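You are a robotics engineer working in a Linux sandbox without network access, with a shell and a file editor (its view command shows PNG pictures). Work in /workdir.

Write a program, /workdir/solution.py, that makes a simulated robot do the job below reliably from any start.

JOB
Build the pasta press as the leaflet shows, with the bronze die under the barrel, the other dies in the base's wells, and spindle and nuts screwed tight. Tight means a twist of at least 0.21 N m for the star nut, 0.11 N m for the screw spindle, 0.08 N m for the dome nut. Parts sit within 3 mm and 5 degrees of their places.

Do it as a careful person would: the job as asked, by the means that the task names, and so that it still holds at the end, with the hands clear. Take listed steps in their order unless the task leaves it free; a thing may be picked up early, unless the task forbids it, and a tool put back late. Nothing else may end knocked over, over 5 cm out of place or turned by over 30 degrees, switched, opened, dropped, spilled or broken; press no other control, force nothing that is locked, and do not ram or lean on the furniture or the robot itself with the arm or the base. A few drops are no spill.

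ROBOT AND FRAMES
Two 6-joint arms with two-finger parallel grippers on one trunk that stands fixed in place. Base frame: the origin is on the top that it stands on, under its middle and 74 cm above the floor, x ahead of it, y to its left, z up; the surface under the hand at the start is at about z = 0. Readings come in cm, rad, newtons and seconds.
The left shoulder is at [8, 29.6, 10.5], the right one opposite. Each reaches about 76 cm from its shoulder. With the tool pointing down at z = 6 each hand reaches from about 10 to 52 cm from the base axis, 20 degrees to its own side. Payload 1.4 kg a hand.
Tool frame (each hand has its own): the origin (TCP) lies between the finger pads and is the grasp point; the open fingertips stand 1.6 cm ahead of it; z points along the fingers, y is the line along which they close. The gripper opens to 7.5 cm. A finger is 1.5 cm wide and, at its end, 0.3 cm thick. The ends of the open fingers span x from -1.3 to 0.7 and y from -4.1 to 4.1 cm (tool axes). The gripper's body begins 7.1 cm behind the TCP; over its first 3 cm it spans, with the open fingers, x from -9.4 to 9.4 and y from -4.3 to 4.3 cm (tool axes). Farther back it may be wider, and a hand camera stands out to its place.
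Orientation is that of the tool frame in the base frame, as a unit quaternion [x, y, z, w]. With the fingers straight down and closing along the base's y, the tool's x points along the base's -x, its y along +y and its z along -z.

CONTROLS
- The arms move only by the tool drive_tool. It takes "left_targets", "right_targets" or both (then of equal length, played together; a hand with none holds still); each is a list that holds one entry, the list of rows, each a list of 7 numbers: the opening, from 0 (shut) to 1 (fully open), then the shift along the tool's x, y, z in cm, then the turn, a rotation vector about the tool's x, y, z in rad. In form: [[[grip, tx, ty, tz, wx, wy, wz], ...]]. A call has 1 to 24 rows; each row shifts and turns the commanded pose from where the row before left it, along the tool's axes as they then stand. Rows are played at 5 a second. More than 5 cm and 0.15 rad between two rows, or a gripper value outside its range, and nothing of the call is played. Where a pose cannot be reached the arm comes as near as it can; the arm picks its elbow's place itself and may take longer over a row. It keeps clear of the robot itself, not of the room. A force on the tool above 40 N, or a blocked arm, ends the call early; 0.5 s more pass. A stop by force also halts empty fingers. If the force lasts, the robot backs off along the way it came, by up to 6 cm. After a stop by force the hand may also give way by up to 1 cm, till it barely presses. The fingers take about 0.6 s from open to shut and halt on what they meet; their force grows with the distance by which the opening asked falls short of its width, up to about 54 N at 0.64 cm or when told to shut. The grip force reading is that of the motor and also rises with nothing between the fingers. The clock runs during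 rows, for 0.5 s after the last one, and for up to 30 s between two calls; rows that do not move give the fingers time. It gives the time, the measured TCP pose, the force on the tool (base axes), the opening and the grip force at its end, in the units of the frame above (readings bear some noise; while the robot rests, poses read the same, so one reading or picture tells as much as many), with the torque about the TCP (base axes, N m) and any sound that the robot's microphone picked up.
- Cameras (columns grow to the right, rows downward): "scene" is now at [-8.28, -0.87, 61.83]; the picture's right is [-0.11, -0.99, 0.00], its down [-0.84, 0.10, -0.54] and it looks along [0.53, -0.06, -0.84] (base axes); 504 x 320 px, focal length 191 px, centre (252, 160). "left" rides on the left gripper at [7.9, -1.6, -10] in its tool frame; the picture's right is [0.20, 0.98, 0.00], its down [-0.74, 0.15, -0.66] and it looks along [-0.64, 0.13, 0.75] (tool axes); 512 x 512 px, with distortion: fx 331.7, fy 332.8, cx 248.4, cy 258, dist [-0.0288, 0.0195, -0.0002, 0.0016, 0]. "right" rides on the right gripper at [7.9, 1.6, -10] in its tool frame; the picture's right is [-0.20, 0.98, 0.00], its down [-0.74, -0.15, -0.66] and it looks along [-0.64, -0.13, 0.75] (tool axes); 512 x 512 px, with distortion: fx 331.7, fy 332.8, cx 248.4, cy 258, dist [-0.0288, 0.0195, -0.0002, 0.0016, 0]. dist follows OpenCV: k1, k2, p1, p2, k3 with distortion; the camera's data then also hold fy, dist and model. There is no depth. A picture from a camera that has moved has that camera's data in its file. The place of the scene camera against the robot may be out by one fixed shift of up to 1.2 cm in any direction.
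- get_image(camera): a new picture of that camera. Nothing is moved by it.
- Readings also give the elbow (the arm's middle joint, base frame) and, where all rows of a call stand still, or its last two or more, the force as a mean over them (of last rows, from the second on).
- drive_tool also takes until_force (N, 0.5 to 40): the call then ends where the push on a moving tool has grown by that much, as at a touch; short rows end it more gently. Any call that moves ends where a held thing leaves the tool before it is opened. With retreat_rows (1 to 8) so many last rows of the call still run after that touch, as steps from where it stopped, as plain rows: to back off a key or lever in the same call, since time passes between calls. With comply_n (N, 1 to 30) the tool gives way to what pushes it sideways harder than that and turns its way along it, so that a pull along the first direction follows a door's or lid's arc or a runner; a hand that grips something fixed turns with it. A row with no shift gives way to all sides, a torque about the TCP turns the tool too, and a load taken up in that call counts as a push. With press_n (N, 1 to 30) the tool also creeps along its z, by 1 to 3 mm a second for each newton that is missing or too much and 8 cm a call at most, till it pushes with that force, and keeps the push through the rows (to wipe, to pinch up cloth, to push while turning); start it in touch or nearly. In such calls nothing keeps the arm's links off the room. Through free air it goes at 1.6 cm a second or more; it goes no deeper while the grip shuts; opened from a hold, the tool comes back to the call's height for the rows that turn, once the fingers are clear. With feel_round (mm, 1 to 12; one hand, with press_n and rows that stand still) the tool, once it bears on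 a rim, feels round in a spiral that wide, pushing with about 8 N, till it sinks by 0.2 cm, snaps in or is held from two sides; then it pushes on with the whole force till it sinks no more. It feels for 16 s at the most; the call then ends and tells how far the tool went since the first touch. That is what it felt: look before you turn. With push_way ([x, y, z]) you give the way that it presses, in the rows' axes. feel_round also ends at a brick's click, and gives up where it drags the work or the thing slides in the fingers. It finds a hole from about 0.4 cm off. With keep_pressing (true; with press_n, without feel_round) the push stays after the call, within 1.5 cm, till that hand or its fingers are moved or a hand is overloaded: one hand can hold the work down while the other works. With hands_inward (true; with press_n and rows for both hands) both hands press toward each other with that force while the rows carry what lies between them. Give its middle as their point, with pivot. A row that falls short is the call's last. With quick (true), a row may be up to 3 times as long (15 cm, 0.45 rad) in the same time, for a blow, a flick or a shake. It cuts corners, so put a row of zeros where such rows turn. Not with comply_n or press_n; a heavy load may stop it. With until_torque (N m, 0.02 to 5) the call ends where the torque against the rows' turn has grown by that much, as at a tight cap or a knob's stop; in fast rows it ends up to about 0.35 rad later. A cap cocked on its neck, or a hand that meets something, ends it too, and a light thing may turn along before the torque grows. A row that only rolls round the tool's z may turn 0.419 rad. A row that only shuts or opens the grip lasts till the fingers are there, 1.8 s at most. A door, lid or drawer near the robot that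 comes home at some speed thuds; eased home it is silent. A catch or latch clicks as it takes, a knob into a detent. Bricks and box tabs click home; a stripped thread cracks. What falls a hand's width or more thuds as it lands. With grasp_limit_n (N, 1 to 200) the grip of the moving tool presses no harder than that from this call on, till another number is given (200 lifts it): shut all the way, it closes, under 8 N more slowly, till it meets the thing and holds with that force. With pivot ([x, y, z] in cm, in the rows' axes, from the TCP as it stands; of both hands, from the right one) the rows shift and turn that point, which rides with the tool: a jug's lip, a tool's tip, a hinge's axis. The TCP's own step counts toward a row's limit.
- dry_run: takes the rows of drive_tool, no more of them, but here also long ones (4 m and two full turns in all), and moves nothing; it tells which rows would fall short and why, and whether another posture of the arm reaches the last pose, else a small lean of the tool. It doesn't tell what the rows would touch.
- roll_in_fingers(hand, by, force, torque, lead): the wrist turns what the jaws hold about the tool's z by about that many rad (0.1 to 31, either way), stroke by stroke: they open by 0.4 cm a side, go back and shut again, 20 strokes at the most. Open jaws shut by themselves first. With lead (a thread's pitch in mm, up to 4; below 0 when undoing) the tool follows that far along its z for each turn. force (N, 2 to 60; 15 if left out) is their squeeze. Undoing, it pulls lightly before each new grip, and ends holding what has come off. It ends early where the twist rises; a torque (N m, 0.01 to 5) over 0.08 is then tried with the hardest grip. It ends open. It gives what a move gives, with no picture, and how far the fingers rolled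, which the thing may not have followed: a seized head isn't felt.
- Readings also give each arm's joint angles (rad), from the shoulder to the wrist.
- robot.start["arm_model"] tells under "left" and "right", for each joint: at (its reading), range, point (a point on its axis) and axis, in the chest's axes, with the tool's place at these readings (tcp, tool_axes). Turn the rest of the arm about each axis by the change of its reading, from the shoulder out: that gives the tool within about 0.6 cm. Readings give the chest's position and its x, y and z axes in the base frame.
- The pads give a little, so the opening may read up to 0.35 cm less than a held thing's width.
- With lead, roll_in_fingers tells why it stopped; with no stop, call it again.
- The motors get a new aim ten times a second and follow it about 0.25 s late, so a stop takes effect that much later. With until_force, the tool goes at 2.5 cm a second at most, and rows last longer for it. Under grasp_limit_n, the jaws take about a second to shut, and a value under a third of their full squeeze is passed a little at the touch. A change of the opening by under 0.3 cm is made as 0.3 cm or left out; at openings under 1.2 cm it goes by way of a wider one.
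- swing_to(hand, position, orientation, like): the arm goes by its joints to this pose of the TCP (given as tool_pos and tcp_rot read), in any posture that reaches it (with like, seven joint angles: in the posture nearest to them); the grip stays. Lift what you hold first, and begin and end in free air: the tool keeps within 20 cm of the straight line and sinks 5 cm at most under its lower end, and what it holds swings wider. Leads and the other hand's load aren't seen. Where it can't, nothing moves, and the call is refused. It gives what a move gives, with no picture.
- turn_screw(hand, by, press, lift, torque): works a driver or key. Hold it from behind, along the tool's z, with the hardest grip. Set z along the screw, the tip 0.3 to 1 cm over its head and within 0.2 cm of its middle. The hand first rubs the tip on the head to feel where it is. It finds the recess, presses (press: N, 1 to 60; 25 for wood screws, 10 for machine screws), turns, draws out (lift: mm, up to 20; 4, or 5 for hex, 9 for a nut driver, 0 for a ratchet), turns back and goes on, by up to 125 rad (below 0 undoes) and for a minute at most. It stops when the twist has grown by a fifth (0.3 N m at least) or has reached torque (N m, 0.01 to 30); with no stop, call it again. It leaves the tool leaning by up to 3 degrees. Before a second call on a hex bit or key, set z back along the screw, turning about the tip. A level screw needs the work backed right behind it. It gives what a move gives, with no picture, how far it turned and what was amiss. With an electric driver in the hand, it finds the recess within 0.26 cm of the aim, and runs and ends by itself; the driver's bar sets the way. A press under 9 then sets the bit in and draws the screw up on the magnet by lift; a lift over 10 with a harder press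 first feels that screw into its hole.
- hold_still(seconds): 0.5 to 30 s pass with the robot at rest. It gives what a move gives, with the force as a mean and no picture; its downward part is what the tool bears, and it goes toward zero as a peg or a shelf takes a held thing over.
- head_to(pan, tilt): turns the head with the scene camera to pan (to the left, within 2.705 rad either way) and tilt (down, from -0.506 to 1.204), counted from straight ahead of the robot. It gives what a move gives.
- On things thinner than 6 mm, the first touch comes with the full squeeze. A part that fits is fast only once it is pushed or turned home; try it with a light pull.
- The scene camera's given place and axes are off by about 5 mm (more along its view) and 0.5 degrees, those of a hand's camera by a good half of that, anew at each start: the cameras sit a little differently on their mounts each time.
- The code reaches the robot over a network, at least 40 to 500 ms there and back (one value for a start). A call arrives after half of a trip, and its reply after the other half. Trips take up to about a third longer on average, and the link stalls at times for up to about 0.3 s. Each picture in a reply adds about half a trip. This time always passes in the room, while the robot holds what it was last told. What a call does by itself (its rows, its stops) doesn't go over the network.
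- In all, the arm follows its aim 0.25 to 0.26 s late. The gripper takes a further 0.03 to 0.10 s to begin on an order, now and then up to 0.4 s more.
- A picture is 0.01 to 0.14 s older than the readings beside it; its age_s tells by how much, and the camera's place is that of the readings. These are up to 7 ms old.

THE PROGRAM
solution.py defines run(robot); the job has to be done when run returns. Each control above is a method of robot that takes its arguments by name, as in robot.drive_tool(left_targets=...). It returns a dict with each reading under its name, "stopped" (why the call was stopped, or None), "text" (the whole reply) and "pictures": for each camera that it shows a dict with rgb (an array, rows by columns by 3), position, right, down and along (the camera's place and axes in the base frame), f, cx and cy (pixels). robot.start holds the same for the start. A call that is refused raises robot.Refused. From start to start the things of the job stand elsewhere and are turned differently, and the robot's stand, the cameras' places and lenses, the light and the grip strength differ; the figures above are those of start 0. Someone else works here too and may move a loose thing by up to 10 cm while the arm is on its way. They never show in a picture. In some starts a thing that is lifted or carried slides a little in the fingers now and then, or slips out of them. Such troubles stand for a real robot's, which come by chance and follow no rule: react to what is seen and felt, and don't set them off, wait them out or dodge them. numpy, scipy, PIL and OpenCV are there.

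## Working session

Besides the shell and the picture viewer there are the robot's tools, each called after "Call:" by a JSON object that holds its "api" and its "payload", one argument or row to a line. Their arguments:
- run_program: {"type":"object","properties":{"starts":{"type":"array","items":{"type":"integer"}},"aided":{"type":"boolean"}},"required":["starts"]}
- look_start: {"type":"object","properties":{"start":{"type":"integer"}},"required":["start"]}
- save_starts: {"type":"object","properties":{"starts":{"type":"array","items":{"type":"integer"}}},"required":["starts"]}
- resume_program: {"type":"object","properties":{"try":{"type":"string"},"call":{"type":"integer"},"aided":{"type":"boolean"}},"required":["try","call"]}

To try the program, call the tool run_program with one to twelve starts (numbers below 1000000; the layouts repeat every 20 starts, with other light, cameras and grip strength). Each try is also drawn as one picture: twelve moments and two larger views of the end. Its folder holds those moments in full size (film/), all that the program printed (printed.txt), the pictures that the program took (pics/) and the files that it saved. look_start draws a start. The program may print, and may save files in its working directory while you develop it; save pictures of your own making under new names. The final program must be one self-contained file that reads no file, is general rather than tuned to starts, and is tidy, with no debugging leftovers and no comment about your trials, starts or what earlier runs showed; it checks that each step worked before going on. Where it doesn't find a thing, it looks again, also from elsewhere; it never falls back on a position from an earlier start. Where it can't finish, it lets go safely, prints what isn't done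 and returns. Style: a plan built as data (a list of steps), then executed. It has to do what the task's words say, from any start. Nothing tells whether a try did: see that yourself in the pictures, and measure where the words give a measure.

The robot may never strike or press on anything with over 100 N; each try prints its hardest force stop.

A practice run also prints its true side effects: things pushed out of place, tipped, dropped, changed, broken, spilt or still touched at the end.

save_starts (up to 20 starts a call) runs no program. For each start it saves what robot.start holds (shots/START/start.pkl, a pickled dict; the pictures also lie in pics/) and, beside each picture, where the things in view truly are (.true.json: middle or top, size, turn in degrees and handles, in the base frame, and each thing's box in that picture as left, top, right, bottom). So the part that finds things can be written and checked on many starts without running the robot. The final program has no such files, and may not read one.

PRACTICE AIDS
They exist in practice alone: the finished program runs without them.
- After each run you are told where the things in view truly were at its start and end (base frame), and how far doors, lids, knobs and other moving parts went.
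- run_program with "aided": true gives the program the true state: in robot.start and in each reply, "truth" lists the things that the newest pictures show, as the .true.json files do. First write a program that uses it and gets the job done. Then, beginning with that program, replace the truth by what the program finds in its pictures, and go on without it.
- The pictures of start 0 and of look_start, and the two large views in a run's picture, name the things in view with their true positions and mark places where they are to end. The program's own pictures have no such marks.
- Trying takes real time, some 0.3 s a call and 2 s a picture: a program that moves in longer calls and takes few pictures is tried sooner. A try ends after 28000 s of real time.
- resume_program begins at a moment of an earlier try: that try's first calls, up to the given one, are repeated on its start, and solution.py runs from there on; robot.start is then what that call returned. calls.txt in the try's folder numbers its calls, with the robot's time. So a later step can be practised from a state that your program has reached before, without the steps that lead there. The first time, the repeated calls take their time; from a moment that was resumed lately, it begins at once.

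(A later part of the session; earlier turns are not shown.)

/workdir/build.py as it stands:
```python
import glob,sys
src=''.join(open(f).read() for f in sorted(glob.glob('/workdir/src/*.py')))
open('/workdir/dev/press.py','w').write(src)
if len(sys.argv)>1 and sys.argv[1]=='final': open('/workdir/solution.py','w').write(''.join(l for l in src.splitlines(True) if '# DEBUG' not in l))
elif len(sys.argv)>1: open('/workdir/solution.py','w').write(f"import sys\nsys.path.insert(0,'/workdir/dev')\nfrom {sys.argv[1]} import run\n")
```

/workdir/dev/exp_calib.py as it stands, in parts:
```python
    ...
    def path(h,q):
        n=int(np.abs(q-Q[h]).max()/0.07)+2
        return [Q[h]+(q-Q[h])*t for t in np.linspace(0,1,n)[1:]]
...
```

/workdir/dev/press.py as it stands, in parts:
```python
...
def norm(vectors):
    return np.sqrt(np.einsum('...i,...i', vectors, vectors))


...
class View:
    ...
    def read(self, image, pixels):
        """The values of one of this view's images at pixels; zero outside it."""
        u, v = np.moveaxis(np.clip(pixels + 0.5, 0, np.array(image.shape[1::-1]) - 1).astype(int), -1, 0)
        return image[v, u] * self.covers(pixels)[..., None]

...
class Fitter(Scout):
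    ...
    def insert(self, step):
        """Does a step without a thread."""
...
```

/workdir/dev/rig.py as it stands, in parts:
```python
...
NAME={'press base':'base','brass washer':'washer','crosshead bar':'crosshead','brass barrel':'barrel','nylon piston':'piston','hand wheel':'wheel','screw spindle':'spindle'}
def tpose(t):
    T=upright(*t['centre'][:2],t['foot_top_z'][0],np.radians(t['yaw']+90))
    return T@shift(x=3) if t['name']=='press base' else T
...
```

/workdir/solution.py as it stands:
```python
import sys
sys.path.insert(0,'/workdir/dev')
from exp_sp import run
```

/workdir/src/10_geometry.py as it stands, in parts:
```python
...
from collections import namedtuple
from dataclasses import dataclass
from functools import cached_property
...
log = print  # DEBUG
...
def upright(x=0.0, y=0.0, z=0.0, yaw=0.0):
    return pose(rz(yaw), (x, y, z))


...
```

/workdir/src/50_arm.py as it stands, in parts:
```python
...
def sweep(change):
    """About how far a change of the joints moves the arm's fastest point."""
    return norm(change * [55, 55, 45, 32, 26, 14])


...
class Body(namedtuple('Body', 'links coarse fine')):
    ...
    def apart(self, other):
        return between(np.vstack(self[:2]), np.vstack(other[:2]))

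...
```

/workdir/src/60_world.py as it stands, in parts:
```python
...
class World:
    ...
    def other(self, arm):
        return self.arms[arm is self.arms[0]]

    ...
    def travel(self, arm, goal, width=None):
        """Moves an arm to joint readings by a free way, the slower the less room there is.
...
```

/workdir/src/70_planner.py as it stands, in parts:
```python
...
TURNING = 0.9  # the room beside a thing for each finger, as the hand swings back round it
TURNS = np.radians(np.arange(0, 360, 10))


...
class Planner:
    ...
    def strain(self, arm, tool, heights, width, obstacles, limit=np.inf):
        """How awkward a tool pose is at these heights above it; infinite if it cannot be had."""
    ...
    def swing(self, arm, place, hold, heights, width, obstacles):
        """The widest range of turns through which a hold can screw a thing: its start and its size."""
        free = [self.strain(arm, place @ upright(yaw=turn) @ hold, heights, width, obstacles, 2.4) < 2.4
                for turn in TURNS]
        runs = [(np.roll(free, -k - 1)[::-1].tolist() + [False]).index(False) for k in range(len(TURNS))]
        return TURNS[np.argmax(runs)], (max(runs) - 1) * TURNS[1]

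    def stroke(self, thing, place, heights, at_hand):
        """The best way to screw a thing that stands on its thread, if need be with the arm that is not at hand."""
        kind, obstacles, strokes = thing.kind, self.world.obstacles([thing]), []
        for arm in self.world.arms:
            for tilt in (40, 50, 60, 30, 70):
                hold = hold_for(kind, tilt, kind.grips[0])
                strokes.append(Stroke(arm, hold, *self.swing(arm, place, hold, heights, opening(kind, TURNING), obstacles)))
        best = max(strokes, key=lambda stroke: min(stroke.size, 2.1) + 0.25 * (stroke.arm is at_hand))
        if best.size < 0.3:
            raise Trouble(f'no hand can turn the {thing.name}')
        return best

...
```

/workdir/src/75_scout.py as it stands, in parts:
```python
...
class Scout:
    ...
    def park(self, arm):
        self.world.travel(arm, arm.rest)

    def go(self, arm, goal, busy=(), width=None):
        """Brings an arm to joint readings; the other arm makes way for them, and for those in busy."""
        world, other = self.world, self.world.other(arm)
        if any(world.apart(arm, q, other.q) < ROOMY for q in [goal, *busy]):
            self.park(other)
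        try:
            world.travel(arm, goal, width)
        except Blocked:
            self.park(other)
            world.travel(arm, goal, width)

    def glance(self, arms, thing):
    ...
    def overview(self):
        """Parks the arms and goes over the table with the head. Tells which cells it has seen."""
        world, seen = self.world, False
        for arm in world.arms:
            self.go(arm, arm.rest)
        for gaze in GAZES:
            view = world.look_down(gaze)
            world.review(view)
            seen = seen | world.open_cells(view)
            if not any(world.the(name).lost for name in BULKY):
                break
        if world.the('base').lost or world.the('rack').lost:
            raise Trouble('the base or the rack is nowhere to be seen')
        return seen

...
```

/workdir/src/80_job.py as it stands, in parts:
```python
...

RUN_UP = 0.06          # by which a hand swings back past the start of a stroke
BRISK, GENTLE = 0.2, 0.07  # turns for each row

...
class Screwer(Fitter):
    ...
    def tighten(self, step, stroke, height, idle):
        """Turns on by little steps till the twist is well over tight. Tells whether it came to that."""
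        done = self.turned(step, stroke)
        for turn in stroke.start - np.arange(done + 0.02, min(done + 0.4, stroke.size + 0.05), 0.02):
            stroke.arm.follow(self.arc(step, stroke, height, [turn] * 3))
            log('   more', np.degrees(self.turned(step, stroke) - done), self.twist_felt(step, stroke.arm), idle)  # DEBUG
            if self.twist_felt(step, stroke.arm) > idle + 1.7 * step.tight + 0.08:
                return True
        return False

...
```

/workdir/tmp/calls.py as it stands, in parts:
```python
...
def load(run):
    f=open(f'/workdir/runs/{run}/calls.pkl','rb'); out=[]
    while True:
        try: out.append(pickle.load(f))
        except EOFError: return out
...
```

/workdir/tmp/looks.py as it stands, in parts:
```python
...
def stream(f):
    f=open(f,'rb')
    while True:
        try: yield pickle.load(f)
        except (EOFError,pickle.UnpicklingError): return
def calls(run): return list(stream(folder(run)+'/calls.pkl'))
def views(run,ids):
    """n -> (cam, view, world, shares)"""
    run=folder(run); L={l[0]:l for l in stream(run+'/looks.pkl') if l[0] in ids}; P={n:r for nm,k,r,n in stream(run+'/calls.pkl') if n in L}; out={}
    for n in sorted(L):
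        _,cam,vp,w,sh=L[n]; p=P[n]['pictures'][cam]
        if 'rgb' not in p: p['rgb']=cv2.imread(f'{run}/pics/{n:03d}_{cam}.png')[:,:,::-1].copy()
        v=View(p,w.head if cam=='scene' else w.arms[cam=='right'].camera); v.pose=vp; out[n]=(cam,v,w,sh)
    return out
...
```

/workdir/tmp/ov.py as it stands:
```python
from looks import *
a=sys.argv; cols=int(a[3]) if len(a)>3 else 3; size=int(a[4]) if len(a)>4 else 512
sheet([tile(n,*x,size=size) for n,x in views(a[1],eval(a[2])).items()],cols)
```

```bash
cd /workdir; grep -v "approach" tmp/w/oracle2.txt | grep -B12 -A6 "TROUBLE no free" | cut -c1-150 | head -70
```

```text
34 94 cpu 17    travel left [-0. -0.  0. -0.  0.  0.]
39 98 cpu 17 miss [ 0.    0.    0.01  0.   -0.    0.  ] sd [1.44 1.49 0.7  0.05 0.03 0.11]
40 100 cpu 17 in -0.011317369709274272
42 100 cpu 17 seen [-0.01 -0.   -0.01  0.   -0.   -0.  ]
42 100 cpu 17 down [-0.01 -0.   -0.31  0.   -0.   -0.  ]
45 102 cpu 17 check [0. 0. 0.]
45 102 cpu 17 STEP 1 steel die
45 102 cpu 18 grasp left 1.290715645180141 29.999999999999993 False
46 107 cpu 18    travel left [ 0.01 -0.   -0.    0.    0.    0.  ]
52 115 cpu 19 gripped 4.75 off [ 0. -0.  0.  0. -0. -0.]
55 127 cpu 20    travel right [ 0.01  0.   -0.   -0.    0.    0.  ]
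56 128 cpu 29    travel right [ 0.01  0.   -0.   -0.    0.    0.  ]
56 128 cpu 38 TROUBLE no free way for the left arm
58 133 cpu 38    travel left [-0.  0. -0. -0. -0.  0.]
59 134 cpu 38    travel right [ 0.01  0.   -0.   -0.    0.    0.  ]
62 142 cpu 40    travel left [ 0. -0.  0.  0. -0.  0.]
63 148 cpu 42    travel right [ 0.01  0.   -0.    0.   -0.   -0.  ]
68 152 cpu 42 miss [ 0.   -0.    0.01 -0.   -0.   -0.  ] sd [1.37 1.5  0.63 0.04 0.04 0.11]
69 153 cpu 42 in -0.013056035163713398
--
102 211 cpu 49    travel right [-0.01  0.   -0.01  0.   -0.   -0.  ]
108 219 cpu 49 gripped 1.95 off [ 0.02  0.    0.01 -0.    0.    0.  ]
112 233 cpu 51    travel left [-0.    0.01 -0.01 -0.    0.    0.  ]
113 238 cpu 51    travel right [-0.02 -0.01 -0.02  0.   -0.    0.  ]
114 244 cpu 52    travel left [ 0.    0.01  0.   -0.    0.   -0.  ]
119 248 cpu 53 miss [ 0.01 -0.    0.02  0.    0.   -0.  ] sd [1.5  1.3  0.91 0.04 0.04 0.11]
120 250 cpu 53 in -0.006364684798356279
122 251 cpu 53 seen [-0.   -0.   -0.01 -0.    0.    0.  ]
125 260 cpu 53 down [-0.01  0.   -0.   -0.    0.    0.  ]
128 262 cpu 53 check [0. 0. 0.]
128 262 cpu 53 STEP 4 die plate
128 262 cpu 53 grasp left 0.2905769160452544 45.0 False
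128 262 cpu 56 TROUBLE no free way for the right arm
129 268 cpu 57    travel left [-0.    0.   -0.01 -0.   -0.   -0.  ]
130 269 cpu 60    travel left [-0.    0.   -0.01 -0.   -0.   -0.  ]
133 281 cpu 61    travel right [ 0.01  0.   -0.    0.    0.   -0.  ]
134 282 cpu 61 grasp left 0.29179718516064695 45.0 False
135 283 cpu 61    travel right [ 0.01  0.   -0.    0.    0.   -0.  ]
137 293 cpu 63    travel left [-0. -0.  0.  0.  0. -0.]
```

```bash
cd /workdir; python3 - <<'E'
import re
def sub(f,a,b):
    s=open(f).read(); assert s.count(a)==1,(f,a,s.count(a)); open(f,'w').write(s.replace(a,b))
sub('src/70_planner.py','''        free = [self.strain(arm, place @ upright(yaw=turn) @ hold, heights, width, obstacles, 2.4) < 2.4
                for turn in TURNS]
        runs = [(np.roll(free, -k - 1)[::-1].tolist() + [False]).index(False) for k in range(len(TURNS))]
        return TURNS[np.argmax(runs)], (max(runs) - 1) * TURNS[1]
''','''        turns = np.radians(np.arange(0, 360, 6))
        free = [self.strain(arm, place @ upright(yaw=turn) @ hold, heights, width, obstacles, 2.4) < 2.4
                for turn in turns]
        runs = [(np.roll(free, -k - 1)[::-1].tolist() + [False]).index(False) for k in range(len(turns))]
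        return turns[np.argmax(runs)] - RUN_UP, (max(runs) - 1) * turns[1] - RUN_UP - OVERRUN
''')
sub('src/70_planner.py','''TURNS = np.radians(np.arange(0, 360, 10))
''','''RUN_UP, OVERRUN = 0.06, 0.04  # by which a hand may swing past the start and the end of a stroke
TURNS = np.radians(np.arange(0, 360, 10))
''')
sub('src/80_job.py','''RUN_UP = 0.06          # by which a hand swings back past the start of a stroke
''','')
sub('src/80_job.py','stroke.size + 0.05','stroke.size + OVERRUN')
sub('src/75_scout.py','''        self.world.travel(arm, arm.rest)

''','''        if sweep(arm.goal - arm.rest) > 1:
            self.world.travel(arm, arm.rest)

    def park_both(self):
        first, second = self.world.arms
        with suppress(Blocked):  # the second may be in its way
            self.park(first)
        self.park(second)
        self.park(first)

''')
sub('src/75_scout.py','''        if any(world.apart(arm, q, other.q) < ROOMY for q in [goal, *busy]):
            self.park(other)
        try:
            world.travel(arm, goal, width)
        except Blocked:
            self.park(other)
''','''        try:
            if any(world.apart(arm, q, other.q) < ROOMY for q in [goal, *busy]):
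                self.park(other)
            world.travel(arm, goal, width)
        except Blocked:
            log('blocked')  # DEBUG
            self.park_both()
''')
sub('src/75_scout.py','''        for arm in world.arms:
            self.go(arm, arm.rest)
        for gaze''','''        self.park_both()
        for gaze''')
sub('src/80_job.py','''        for arm in self.world.arms:
            self.go(arm, arm.rest)
''','''        self.park_both()
''')
sub('src/10_geometry.py','from dataclasses','from contextlib import suppress\nfrom dataclasses')
E
sleep 240; cat tmp/w/oracle_all_*.txt | cut -c1-330 | grep -v "^[0234] \|^1[0-4] "
```

```text
5 sim 1803 (gripped 278) calls 826 pics 231 cpu 131 ['5:  5.3', 'l110', 'l110', 'l110', 'l110', '17: the left arm cannot reach that far', 'l110', '17: the left arm cannot reach that far', 'l110', '17: the left arm cannot reach that far', 'l110', '17: the left arm cannot reach that far', 'l110', '17: the left arm cannot reach tha
6 sim 1079 (gripped 92) calls 514 pics 182 cpu 91 ['s', 's', 's', 's', 's', 's', 's', 's', '5:  5.1', 'l110', '13: the left arm cannot reach that far', 'l110', '13: the left arm cannot reach that far', 'l110', '13: the left arm cannot reach that far', 'l110', '13: the left arm cannot reach that far', 'l110', '13: the left arm ca
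7 sim 1822 (gripped 298) calls 840 pics 218 cpu 123 ['5:  5.1', 'l110', 'l110', 'l110', '16: staged 0.2', 'l100'] {} [np.float64(0.49), np.float64(0.48), np.float64(0.25), np.float64(0.33)]
15 sim 1872 (gripped 276) calls 855 pics 239 cpu 127 ['3: staged 0.7', '5:  5.1', 'l110', '14: staged 0.7', 'l120', 'l120', 'l120', '17: the left arm cannot reach that far', 'l120', '17: the left arm cannot reach that far', 'l120', '17: the left arm cannot reach that far', 'l120', '17: the left arm cannot reach that far', 'l120'
16 sim 1059 (gripped 92) calls 505 pics 177 cpu 83 ['3: staged 0.7', '5:  5.1', 'l110', '13: the left arm cannot reach that far', 'l110', '13: the left arm cannot reach that far', 'l110', '13: the left arm cannot reach that far', 'l110', '13: the left arm cannot reach that far', 'l110', '13: the left arm cannot reach that far', 
```

```bash
cd /workdir; pkill -f oracle.py; echo '{"until":0}' > dev/cfg.json; python3 build.py full; python3 -c "
import sys; sys.path.insert(0,'dev'); import full"
```

```text
(no output)
```

Call:
{"api": "run_program", "payload": {
  "starts": [120,126,132],
  "aided": true
}}

```text
start 120: the program ran to its end; ended at 97 s after 21 calls; force stops 0; side effects: none; picture: runs/025_start120/film.png
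truly, at the start (base frame, cm): press base middle [33.1, -17.1, 10.8], turned -59.0 degrees; short pillar middle [38.2, 12.0, 3.6], turned -48.0 degrees; long pillar middle [34.5, 16.1, 5.6], turned -48.0 degrees; brass washer middle [29.9, 11.9, 1.8], turned -48.0 degrees; short pillar middle [45.5, 3.8, 3.6], turned -48.0 degrees; long pillar middle [41.8, 7.9, 5.6], turned -48.0 degrees; brass washer middle [33.6, 7.8, 1.8], turned -48.0 degrees; die plate middle [46.2, -34.2, 0.7], turned -50.0 degrees; crosshead bar middle [15.5, -5.6, 1.1], turned -63.0 degrees; bronze die middle [50.2, -22.6, 0.7], turned -54.0 degrees; white die middle [55.1, -27.1, 0.7], turned -45.0 degrees; steel die middle [15.0, 25.2, 0.7], turned -28.0 degrees; brass barrel middle [60.3, -33.7, 3.1], turned -41.0 degrees; nylon piston middle [43.0, -43.8, 2.5], turned -56.0 degrees; hand wheel middle [67.8, -43.2, 1.2], turned -41.0 degrees; star nut middle [21.6, 7.8, 1.0], turned -68.0 degrees
truly, at the end (base frame, cm): press base middle [33.1, -17.1, 10.8], turned -59.0 degrees; short pillar middle [38.2, 12.0, 3.6], turned -48.0 degrees; long pillar middle [34.5, 16.1, 5.6], turned -48.0 degrees; brass washer middle [29.9, 11.9, 1.8], turned -48.0 degrees; short pillar middle [45.5, 3.8, 3.6], turned -48.0 degrees; long pillar middle [41.8, 7.9, 5.6], turned -48.0 degrees; brass washer middle [33.6, 7.8, 1.8], turned -48.0 degrees; die plate middle [46.2, -34.2, 0.7], turned -50.0 degrees; crosshead bar middle [15.5, -5.6, 1.1], turned -63.0 degrees; bronze die middle [50.2, -22.6, 0.7], turned -54.0 degrees; white die middle [55.1, -27.1, 0.7], turned -45.0 degrees; steel die middle [15.0, 25.2, 0.7], turned -28.0 degrees; brass barrel middle [60.3, -33.7, 3.1], turned -41.0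 degrees; nylon piston middle [43.0, -43.8, 2.5], turned -56.0 degrees; hand wheel middle [67.8, -43.2, 1.2], turned -41.0 degrees; star nut middle [21.6, 7.8, 1.0], turned -68.0 degrees
enough at 0
real 178 cpu 53

start 126: the program ran to its end; ended at 98 s after 21 calls; force stops 0; side effects: none; picture: runs/025_start126/film.png
truly, at the start (base frame, cm): press base middle [33.9, 10.4, 10.8], turned -82.0 degrees; short pillar middle [46.3, 36.8, 3.6], turned -88.0 degrees; long pillar middle [46.1, 42.3, 5.6], turned -88.0 degrees; brass washer middle [39.9, 42.1, 1.8], turned -88.0 degrees; short pillar middle [46.7, 25.8, 3.6], turned -88.0 degrees; long pillar middle [46.5, 31.3, 5.6], turned -88.0 degrees; brass washer middle [40.1, 36.6, 1.8], turned -88.0 degrees; die plate middle [15.2, -11.2, 0.7], turned -98.0 degrees; crosshead bar middle [26.8, 31.1, 1.1], turned -76.0 degrees; bronze die middle [39.9, -4.6, 0.7], turned -94.0 degrees; white die middle [40.2, -12.6, 0.7], turned -51.0 degrees; brass barrel middle [35.6, -22.6, 3.1], turned -95.0 degrees; nylon piston middle [25.4, -16.3, 2.5], turned -60.0 degrees; hand wheel middle [37.8, -34.1, 1.2], turned -114.0 degrees; star nut middle [11.2, 42.1, 1.0], turned -67.0 degrees; star nut middle [26.1, 53.9, 1.0], turned -58.0 degrees
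truly, at the end (base frame, cm): press base middle [33.9, 10.4, 10.8], turned -82.0 degrees; short pillar middle [46.3, 36.8, 3.6], turned -88.0 degrees; long pillar middle [46.1, 42.3, 5.6], turned -88.0 degrees; brass washer middle [39.9, 42.1, 1.8], turned -88.0 degrees; short pillar middle [46.7, 25.8, 3.6], turned -88.0 degrees; long pillar middle [46.5, 31.3, 5.6], turned -88.0 degrees; brass washer middle [40.1, 36.6, 1.8], turned -88.0 degrees; die plate middle [15.2, -11.2, 0.7], turned -98.0 degrees; crosshead bar middle [26.8, 31.1, 1.1], turned -76.0 degrees; bronze die middle [39.9, -4.6, 0.7], turned -94.0 degrees; white die middle [40.2, -12.6, 0.7], turned -51.0 degrees; steel die middle [38.6, 51.5, 0.7], turned -84.0 degrees; brass barrel middle [35.6, -22.6, 3.1], turned -95.0 degrees; nylon piston middle [25.4, -16.3, 2.5], turned -60.0 degrees; hand wheel middle [37.8, -34.1, 1.2], turned -114.0 degrees; star nut middle [26.1, 53.9, 1.0], turned -58.0 degrees
enough at 0
real 187 cpu 57

start 132: the program ran to its end; ended at 109 s after 23 calls; force stops 0; side effects: none; picture: runs/025_start132/film.png
truly, at the start (base frame, cm): press base middle [27.3, 9.0, 10.8], turned -96.0 degrees; short pillar middle [50.0, 29.3, 3.6], turned -65.0 degrees; long pillar middle [47.7, 34.3, 5.6], turned -65.0 degrees; brass washer middle [42.1, 31.7, 1.8], turned -65.0 degrees; short pillar middle [54.6, 19.3, 3.6], turned -65.0 degrees; long pillar middle [52.3, 24.3, 5.6], turned -65.0 degrees; brass washer middle [44.4, 26.7, 1.8], turned -65.0 degrees; die plate middle [23.3, -11.1, 0.7], turned -81.0 degrees; crosshead bar middle [30.8, 34.3, 1.1], turned -88.0 degrees; bronze die middle [35.8, -5.3, 0.7], turned -101.0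 degrees; white die middle [35.5, -13.6, 0.7], turned -99.0 degrees; steel die middle [38.4, 45.4, 0.7], turned -96.0 degrees; brass barrel middle [35.2, -22.2, 3.1], turned -117.0 degrees; nylon piston middle [21.8, -25.8, 2.5], turned -75.0 degrees; hand wheel middle [33.7, -33.0, 1.2], turned -90.0 degrees; star nut middle [21.5, 33.2, 1.0], turned -91.0 degrees
truly, at the end (base frame, cm): press base middle [27.3, 9.0, 10.8], turned -96.0 degrees; short pillar middle [50.0, 29.3, 3.6], turned -65.0 degrees; long pillar middle [47.7, 34.3, 5.6], turned -65.0 degrees; short pillar middle [54.6, 19.3, 3.6], turned -65.0 degrees; long pillar middle [52.3, 24.3, 5.6], turned -65.0 degrees; die plate middle [23.3, -11.1, 0.7], turned -81.0 degrees; crosshead bar middle [30.8, 34.3, 1.1], turned -88.0 degrees; bronze die middle [35.8, -5.3, 0.7], turned -101.0 degrees; white die middle [35.5, -13.6, 0.7], turned -99.0 degrees; steel die middle [38.4, 45.4, 0.7], turned -96.0 degrees; brass barrel middle [35.2, -22.2, 3.1], turned -117.0 degrees; nylon piston middle [21.8, -25.8, 2.5], turned -75.0 degrees; hand wheel middle [33.7, -33.0, 1.2], turned -90.0 degrees; star nut middle [21.5, 33.2, 1.0], turned -91.0 degrees; star nut middle [26.3, 47.9, 1.0], turned -52.0 degrees; screw spindle middle [47.5, 19.1, 6.8], turned -65.0 degrees
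enough at 0
real 193 cpu 53
```

Call:
{"api": "run_program", "payload": {
  "starts": [123,133,130],
  "aided": true
}}

```text
start 123: the simulator could not run this start; take another

start 133: the program ran to its end; ended at 113 s after 24 calls; force stops 0; side effects: none; picture: runs/026_start133/film.png
truly, at the start (base frame, cm): press base middle [31.3, 9.1, 10.8], turned -89.0 degrees; short pillar middle [41.3, 35.4, 3.6], turned -91.0 degrees; long pillar middle [41.4, 40.9, 5.6], turned -91.0 degrees; brass washer middle [35.2, 40.9, 1.8], turned -91.0 degrees; short pillar middle [41.2, 24.4, 3.6], turned -91.0 degrees; long pillar middle [41.3, 29.9, 5.6], turned -91.0 degrees; brass washer middle [35.1, 35.4, 1.8], turned -91.0 degrees; die plate middle [16.8, -10.0, 0.7], turned -53.0 degrees; crosshead bar middle [23.0, 30.5, 1.1], turned -65.0 degrees; bronze die middle [36.9, -5.2, 0.7], turned -91.0 degrees; white die middle [39.4, -13.9, 0.7], turned -122.0 degrees; steel die middle [42.4, 51.5, 0.7], turned -64.0 degrees; brass barrel middle [33.8, -22.3, 3.1], turned -85.0 degrees; nylon piston middle [16.8, -23.6, 2.5], turned -106.0 degrees; hand wheel middle [33.7, -35.9, 1.2], turned -76.0 degrees; screw spindle middle [34.7, 27.2, 6.8], turned -91.0 degrees
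truly, at the end (base frame, cm): press base middle [31.3, 9.1, 10.8], turned -89.0 degrees; short pillar middle [41.3, 35.4, 3.6], turned -91.0 degrees; long pillar middle [41.4, 40.9, 5.6], turned -91.0 degrees; brass washer middle [35.2, 40.9, 1.8], turned -91.0 degrees; short pillar middle [41.2, 24.4, 3.6], turned -91.0 degrees; long pillar middle [41.3, 29.9, 5.6], turned -91.0 degrees; brass washer middle [35.1, 35.4, 1.8], turned -91.0 degrees; die plate middle [16.8, -10.0, 0.7], turned -53.0 degrees; crosshead bar middle [23.0, 30.5, 1.1], turned -65.0 degrees; bronze die middle [36.9, -5.2, 0.7], turned -91.0 degrees; white die middle [39.4, -13.9, 0.7], turned -122.0 degrees; steel die middle [42.4, 51.5, 0.7], turned -64.0 degrees; brass barrel middle [33.8, -22.3, 3.1], turned -85.0 degrees; nylon piston middle [16.8, -23.6, 2.5], turned -106.0 degrees; hand wheel middle [33.7, -35.9, 1.2], turned -76.0 degrees; star nut middle [31.8, 47.5, 1.0], turned -60.0 degrees
enough at 0
real 177 cpu 66

start 130: the program ran to its end; ended at 101 s after 21 calls; force stops 0; side effects: none; picture: runs/026_start130/film.png
truly, at the start (base frame, cm): press base middle [34.7, 10.6, 10.8], turned -93.0 degrees; short pillar middle [44.7, 36.9, 3.6], turned -80.0 degrees; long pillar middle [43.7, 42.3, 5.6], turned -80.0 degrees; short pillar middle [46.6, 26.1, 3.6], turned -80.0 degrees; long pillar middle [45.7, 31.5, 5.6], turned -80.0 degrees; die plate middle [18.4, -9.0, 0.7], turned -109.0 degrees; crosshead bar middle [16.5, 19.6, 1.1], turned -90.0 degrees; bronze die middle [42.8, -6.1, 0.7], turned -101.0 degrees; white die middle [33.7, -11.8, 0.7], turned -100.0 degrees; steel die middle [39.5, 49.9, 0.7], turned -90.0 degrees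; brass barrel middle [34.8, -20.1, 3.1], turned -87.0 degrees; nylon piston middle [16.3, -23.0, 2.5], turned -111.0 degrees; hand wheel middle [35.8, -35.6, 1.2], turned -113.0 degrees; star nut middle [17.4, 42.4, 1.0], turned -125.0 degrees; star nut middle [27.1, 44.5, 1.0], turned -87.0 degrees; screw spindle middle [39.7, 27.7, 6.8], turned -80.0 degrees
truly, at the end (base frame, cm): press base middle [34.7, 10.6, 10.8], turned -93.0 degrees; short pillar middle [44.7, 36.9, 3.6], turned -80.0 degrees; long pillar middle [43.7, 42.3, 5.6], turned -80.0 degrees; short pillar middle [46.6, 26.1, 3.6], turned -80.0 degrees; long pillar middle [45.7, 31.5, 5.6], turned -80.0 degrees; brass washer middle [38.6, 35.8, 1.8], turned -80.0 degrees; die plate middle [18.4, -9.0, 0.7], turned -109.0 degrees; crosshead bar middle [16.5, 19.6, 1.1], turned -90.0 degrees; bronze die middle [42.8, -6.1, 0.7], turned -101.0 degrees; white die middle [33.7, -11.8, 0.7], turned -100.0 degrees; steel die middle [39.5, 49.9, 0.7], turned -90.0 degrees; brass barrel middle [34.8, -20.1, 3.1], turned -87.0 degrees; nylon piston middle [16.3, -23.0, 2.5], turned -111.0 degrees; hand wheel middle [35.8, -35.6, 1.2], turned -113.0 degrees; star nut middle [17.4, 42.4, 1.0], turned -125.0 degrees; star nut middle [27.1, 44.5, 1.0], turned -87.0 degrees
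enough at 0
real 161 cpu 60
```

```bash
cd /workdir; ls -l --time-style=full-iso runs/02[5-9]*/log.txt runs/02[5-9]*/solution.py
```

```text
-rw-r--r-- 1 agent agent 10670 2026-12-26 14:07:31.637666859 +0000 runs/025_start120/log.txt
-rw-r--r-- 1 agent agent    66 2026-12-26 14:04:31.522985877 +0000 runs/025_start120/solution.py
-rw-r--r-- 1 agent agent 14247 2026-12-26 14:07:40.636474356 +0000 runs/025_start126/log.txt
-rw-r--r-- 1 agent agent    66 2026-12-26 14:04:31.712799147 +0000 runs/025_start126/solution.py
-rw-r--r-- 1 agent agent 10565 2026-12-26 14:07:46.875020943 +0000 runs/025_start132/log.txt
-rw-r--r-- 1 agent agent    66 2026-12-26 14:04:31.370895181 +0000 runs/025_start132/solution.py
-rw-r--r-- 1 agent agent 10755 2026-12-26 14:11:12.160497051 +0000 runs/026_start130/log.txt
-rw-r--r-- 1 agent agent    66 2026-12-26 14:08:29.708941077 +0000 runs/026_start130/solution.py
-rw-r--r-- 1 agent agent 14202 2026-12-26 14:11:26.817053843 +0000 runs/026_start133/log.txt
-rw-r--r-- 1 agent agent    66 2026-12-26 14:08:27.878159633 +0000 runs/026_start133/solution.py
```

```bash
cd /workdir; cat > tmp/surv.py <<'E'
from looks import *
for run in sorted(glob.glob(f'/workdir/runs/{sys.argv[1]}*')):
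    n=int(run.split('start')[1])%20; st=sorted(glob.glob(run+'/st/*.pkl'),key=lambda f:int(f.split('/')[-1][:-4]))
    if not st: print(run,'none'); continue
    w=pickle.load(open(st[0],'rb'))[0].world; L=pickle.load(open(f'/workdir/dev/layouts/full{n}.pkl','rb')); out=[]
    for nm,k,r,_ in stream(run+'/calls.pkl'):
        if _>int(st[0].split('/')[-1][:-4]): break
        for t in r.get('truth',[]): L.append((NAME.get(t['name'],t['name']),tpose(t)))
    for t in w.inventory:
        if t.lost: out.append('LOST '+t.name); continue
        d=min([norm((T-t.pose)[:2,3]) for k,T in L if k==t.name],default=-1)
        if d>.8: out.append(f'{t.name} {d:.1f}')
    print(run[-12:],out,'searches',open(run+'/log.txt').read().count(' search '),'forgets',open(run+'/log.txt').read().count(' forget '))
E
python3 tmp/surv.py 02[56]; grep -v "approach\|sight\|option" runs/026_start133/log.txt | cut -c1-260
```

```text
025_start120 ['leaflet 1.3'] searches 0 forgets 0
025_start126 ['leaflet 1.3', 'star nut 14.9'] searches 0 forgets 0
025_start132 ['leaflet 0.9', 'rack 0.8', 'steel die 1.0', 'star nut 0.8', 'long pillar 0.8', 'short pillar 0.8', 'long pillar 0.8', 'short pillar 0.8', 'spindle 0.9'] searches 0 forgets 0
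026_start130 ['leaflet 1.6', 'rack 1.3', 'steel die 0.8'] searches 0 forgets 0
026_start133 ['leaflet 1.3'] searches 0 forgets 0
   3   11.9    travel left [-0.4 0.4 -1.5 mm -0.1 -0.1 0.2 deg]
   4   15.6    travel right [-0.4 0.1 -0.9 mm -0.1 -0.1 -0.3 deg]
   6   16.7    look scene 
   6   16.7 found leaflet 0.77 [ 48.82 -23.26] 0.01
   6   16.7 found base 0.91 [33.85  9.37] 0.01
   6   16.7 found rack 0.89 [41.17 32.98] -0.01
   6   16.7 found die plate 0.95 [16.44 -9.46] 0.64
   6   16.7 found crosshead 0.95 [22.81 31.05] 0.43
   6   16.7 found wheel 0.85 [ 33.08 -35.3 ] -0.70
   6   16.7 found barrel 0.90 [ 33.31 -21.76] -0.48
   6   16.7 found piston 0.98 [ 16.34 -23.05] -0.76
   6   16.7 found steel die 1.00 [42.33 51.95] 0.80
   6   16.7 found bronze die 0.99 [36.48 -4.75] -0.10
   6   16.7 found dome nut 0.97 [ 19.54 -31.62] -0.85
   6   16.7 found white die 0.94 [ 38.91 -13.4 ] -0.27
   6   16.7 found star nut 0.82 [31.71 47.97] 0.44
   8   53.5    travel left [-1.7 -0.1 1.1 mm 0.1 -0.3 -0.2 deg]
   9   53.5    look left rack 0.87 d4.0; steel die 0.76 d3.9; star nut 0.80 d4.4; long pillar 0.78 d4.8
  11   62.8    travel left [-0.7 -1.0 -0.7 mm 0.1 -0.3 1.0 deg]
  12   62.8    look left rack 0.68 d4.9; crosshead 0.90 d5.6; spindle 0.60 d5.1; washer 0.76 d5.2; washer 0.77 d5.2; long pillar 0.92 d4.9; short pillar 0.80 d5.2; long pillar 0.68 d5.2; short pillar 0.74 d5.1
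  13   69.8    travel left [1.1 -1.5 0.6 mm 0.2 0.4 -0.4 deg]
  14   69.8    slack crosshead 0.35 0.90
  14   69.8    look left rack 0.93 d2.4; base 0.75 d5.1; crosshead 0.90 d5.8; white die 0.80 d4.0; bronze die 0.93 d3.9; short pillar 0.71 d2.7; leaflet 0.98 d3.9
  15   77.0    travel left [-0.5 -1.0 -0.2 mm -0.3 -0.1 -0.0 deg]
  16   81.9    travel right [-0.2 -3.2 2.9 mm 0.9 0.1 -0.4 deg]
  17   81.9    look right wheel 0.81 d3.1; dome nut 0.92 d3.1
  19   95.0    travel right [0.2 1.4 0.5 mm -0.2 -0.2 0.8 deg]
  20   95.0    look right base 0.82 d2.9; die plate 0.96 d3.3; barrel 0.95 d3.6; white die 0.82 d3.5; bronze die 0.64 d2.7
  21  101.5    travel right [-0.5 -0.2 -0.9 mm 0.3 -0.3 -0.0 deg]
  22  101.5    look right rack 0.89 d2.0; base 0.85 d2.5; die plate 0.95 d1.9; crosshead 0.89 d4.0; bronze die 0.73 d2.3; star nut 0.90 d2.1; spindle 0.86 d2.2; washer 0.87 d2.0; long pillar 0.96 d2.3; short pillar 0.95 d2.6
  22  101.5 found star nut 0.63 [13.99 37.5 ] 2.23
  24  113.4    travel right [-1.2 0.0 -0.7 mm 0.0 -0.1 -0.4 deg]
  24  113.4 SAVED 0 real 177 cpu 66
  24  113.4 STEP 0 white die
```

```bash
cd /workdir; grep -v "approach\|travel" runs/025_start126/log.txt | grep -A40 "^ *9 " | cut -c1-200 | grep -v "sight.* 0.[0-3][0-9] 0"| head -60; python3 tmp/ov.py 025_start126 "range(30)" 4 400
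```

```text
[ WARN:0@0.519] global loadsave.cpp:275 findDecoder imread_('/workdir/runs/025_start126/pics/006_scene.png'): can't open/read file: check file path/integrity
Traceback (most recent call last):
  File "/workdir/tmp/ov.py", line 3, in <module>
    sheet([tile(n,*x,size=size) for n,x in views(a[1],eval(a[2])).items()],cols)
                                           ~~~~~^^^^^^^^^^^^^^^^^
  File "/workdir/tmp/looks.py", line 15, in views
    if 'rgb' not in p: p['rgb']=cv2.imread(f'{run}/pics/{n:03d}_{cam}.png')[:,:,::-1].copy()
                                ~~~~~~~~~~~~~~~~~~~~~~~~~~~~~~~~~~~~~~~~~~~^^^^^^^^^^
TypeError: 'NoneType' object is not subscriptable
```

View /workdir/tmp/m0.png

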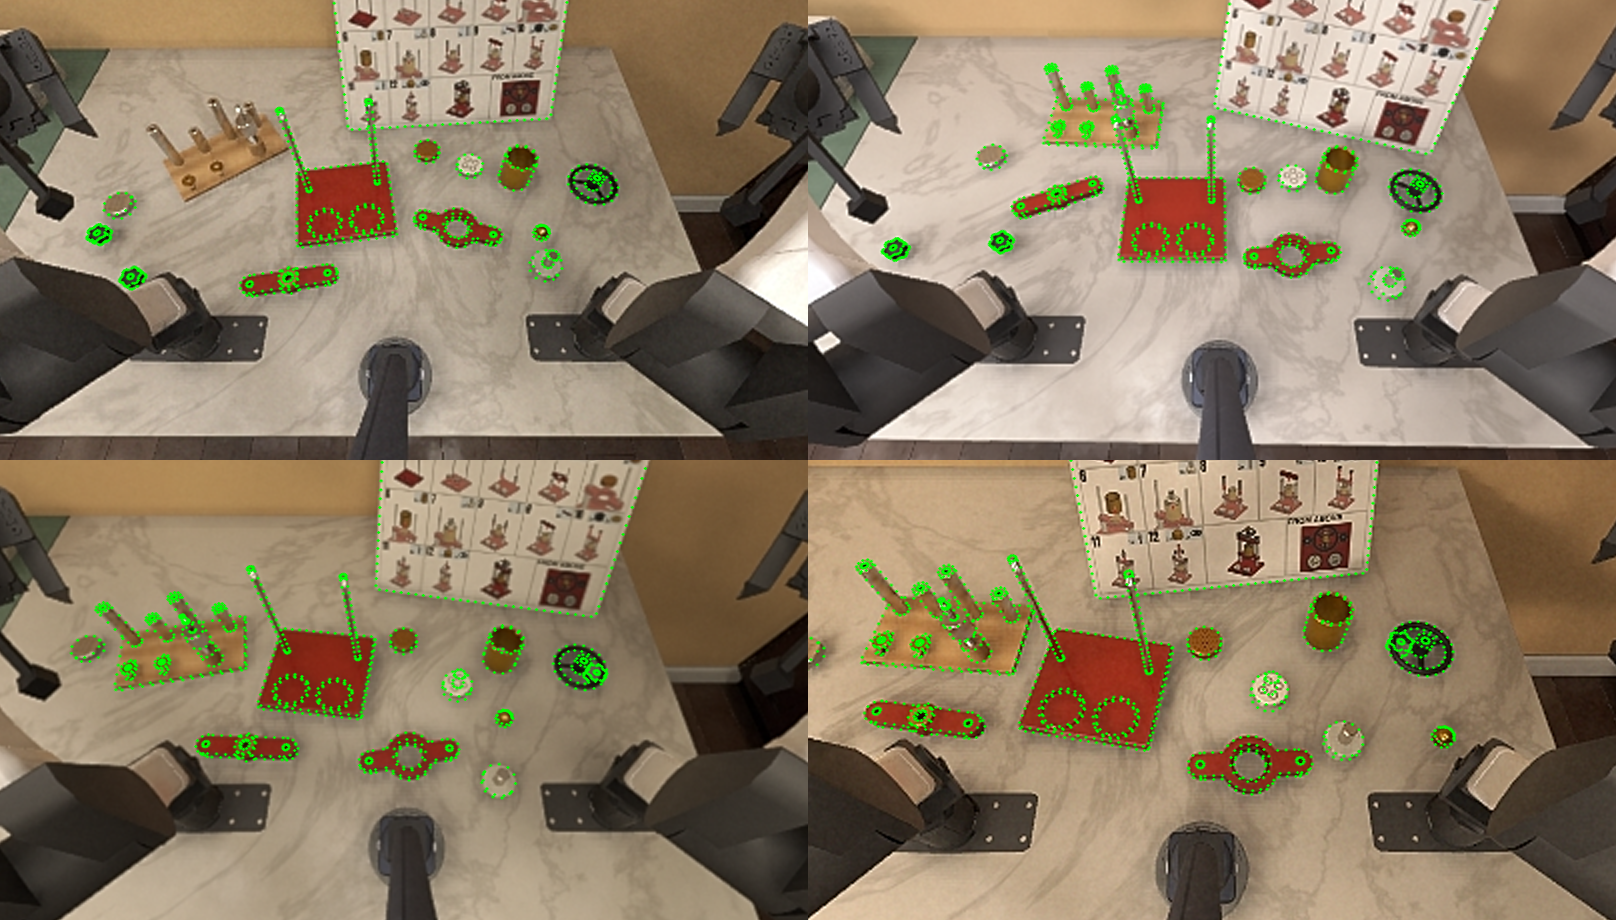

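```bash
cd /workdir; ls runs/025_start126 runs/025_start126/pics; grep -v "approach\|travel" runs/025_start126/log.txt | awk '$1>6' | cut -c1-200 | grep -v "sight"| head -70
```

```text
runs/025_start126:
calls.pkl
calls.txt
film
film.png
log.txt
looks.pkl
pics
printed.txt
solution.py
st

runs/025_start126/pics:
000_left.json
000_left.png
000_right.json
000_right.png
000_scene.json
000_scene.png
008_scene.json
008_scene.png
011_left.json
011_left.png
014_left.json
014_left.png
018_left.json
018_left.png
022_right.json
022_right.png
025_right.json
025_right.png
028_right.json
028_right.png
   8   51.5    look left rack 0.77 d8.5; crosshead 0.89 d9.3; steel die 0.82 d7.2; star nut 0.87 d9.1; washer 0.79 d8.6
   8   51.5       option star nut 0.46 [26.17 53.98] -1.54
   8   51.5       option star nut 0.32 [29.53 68.83] 0.06
   8   51.5       option star nut -0.11 [27.65 45.2 ] -1.65
   8   51.5       option star nut -0.23 [34.84 57.74] 0.29
  10   57.3    look left rack 0.77 d7.1; base 0.96 d6.9; crosshead 0.93 d7.4; steel die 0.70 d8.3; spindle 0.85 d7.1; washer 0.92 d7.8; short pillar 0.83 d7.3; long pillar 0.81 d7.3
  10   57.3       option star nut -0.11 [36.97 40.13] 0.10
  10   57.3       option star nut -0.17 [36.88 25.98] -0.20
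  10   57.3       option star nut -0.18 [38.63 18.97] -0.10
  13   67.1    look left rack 0.85 d2.4; base 0.85 d3.1; crosshead 0.93 d2.8; bronze die 0.94 d6.2; leaflet 1.00 d3.5
  13   67.1       option star nut 0.24 [35.97 69.59] 1.39
  13   67.1       option star nut -0.17 [55.24 11.39] -0.62
  16   78.8    look right wheel 0.82 d7.2; dome nut 0.88 d7.4
  16   78.8       option star nut 0.45 [ 38.62 -31.14] 0.19
  16   78.8       option star nut 0.34 [ 35.75 -31.61] -0.88
  16   78.8       option star nut 0.26 [  5.53 -49.58] -2.55
  16   78.8       option star nut 0.18 [ 34.91 -25.12] 0.55
  16   78.8       option star nut -0.12 [ 21.29 -41.65] -2.72
  18   85.2    look right die plate 0.94 d4.3; barrel 0.90 d2.1; piston 0.91 d4.4; white die 0.92 d7.4; bronze die 0.78 d5.6; leaflet 1.00 d4.6
  18   85.2       option star nut 0.51 [16.78 -5.66] 2.55
  18   85.2       option star nut 0.45 [ 15.57 -11.43] 2.94
  18   85.2       option star nut 0.35 [ 16.85 -15.81] -2.36
  18   85.2       option star nut -0.10 [ 39.51 -16.64] -1.10
  20   91.0    look right rack 0.89 d1.8; base 0.88 d1.4; spindle 0.87 d1.3; washer 0.84 d1.6; washer 0.89 d1.6; long pillar 0.91 d1.5; short pillar 0.86 d1.5; leaflet 1.00 d0.9
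  20   91.0       option star nut 0.62 [27.98 24.78] 0.84
  20   91.0       option star nut 0.61 [39.12 46.62] 1.00
  20   91.0 found star nut 0.61 [39.12 46.62] 1.00
  20   91.0       option star nut 0.05 [ 35.31 -20.31] -1.27
  20   91.0       option star nut -0.09 [49.12 18.77] 0.40
  21   97.6 SAVED 0 real 187 cpu 57
  21   97.6 STEP 0 white die
```

```bash
cd /workdir; python3 - <<'E'
s=open('tmp/looks.py').read()
s=s.replace('''P={n:r for nm,k,r,n in stream(run+'/calls.pkl') if n in L}; out={}''','''P={n:r for nm,k,r,n in stream(run+'/calls.pkl') if nm=='get_image'}; out={}
    files=dict(zip(P,sorted((f for f in glob.glob(run+'/pics/*.png') if '/000_' not in f),key=lambda f:int(f.split('/')[-1].split('_')[0]))[-len(P):]))''')
s=s.replace("cv2.imread(f'{run}/pics/{n:03d}_{cam}.png')","cv2.imread(files[n])")
open('tmp/looks.py','w').write(s)
E
python3 tmp/ov.py 025_start126 "range(30)" 4 400
```

```text
(no output)
```

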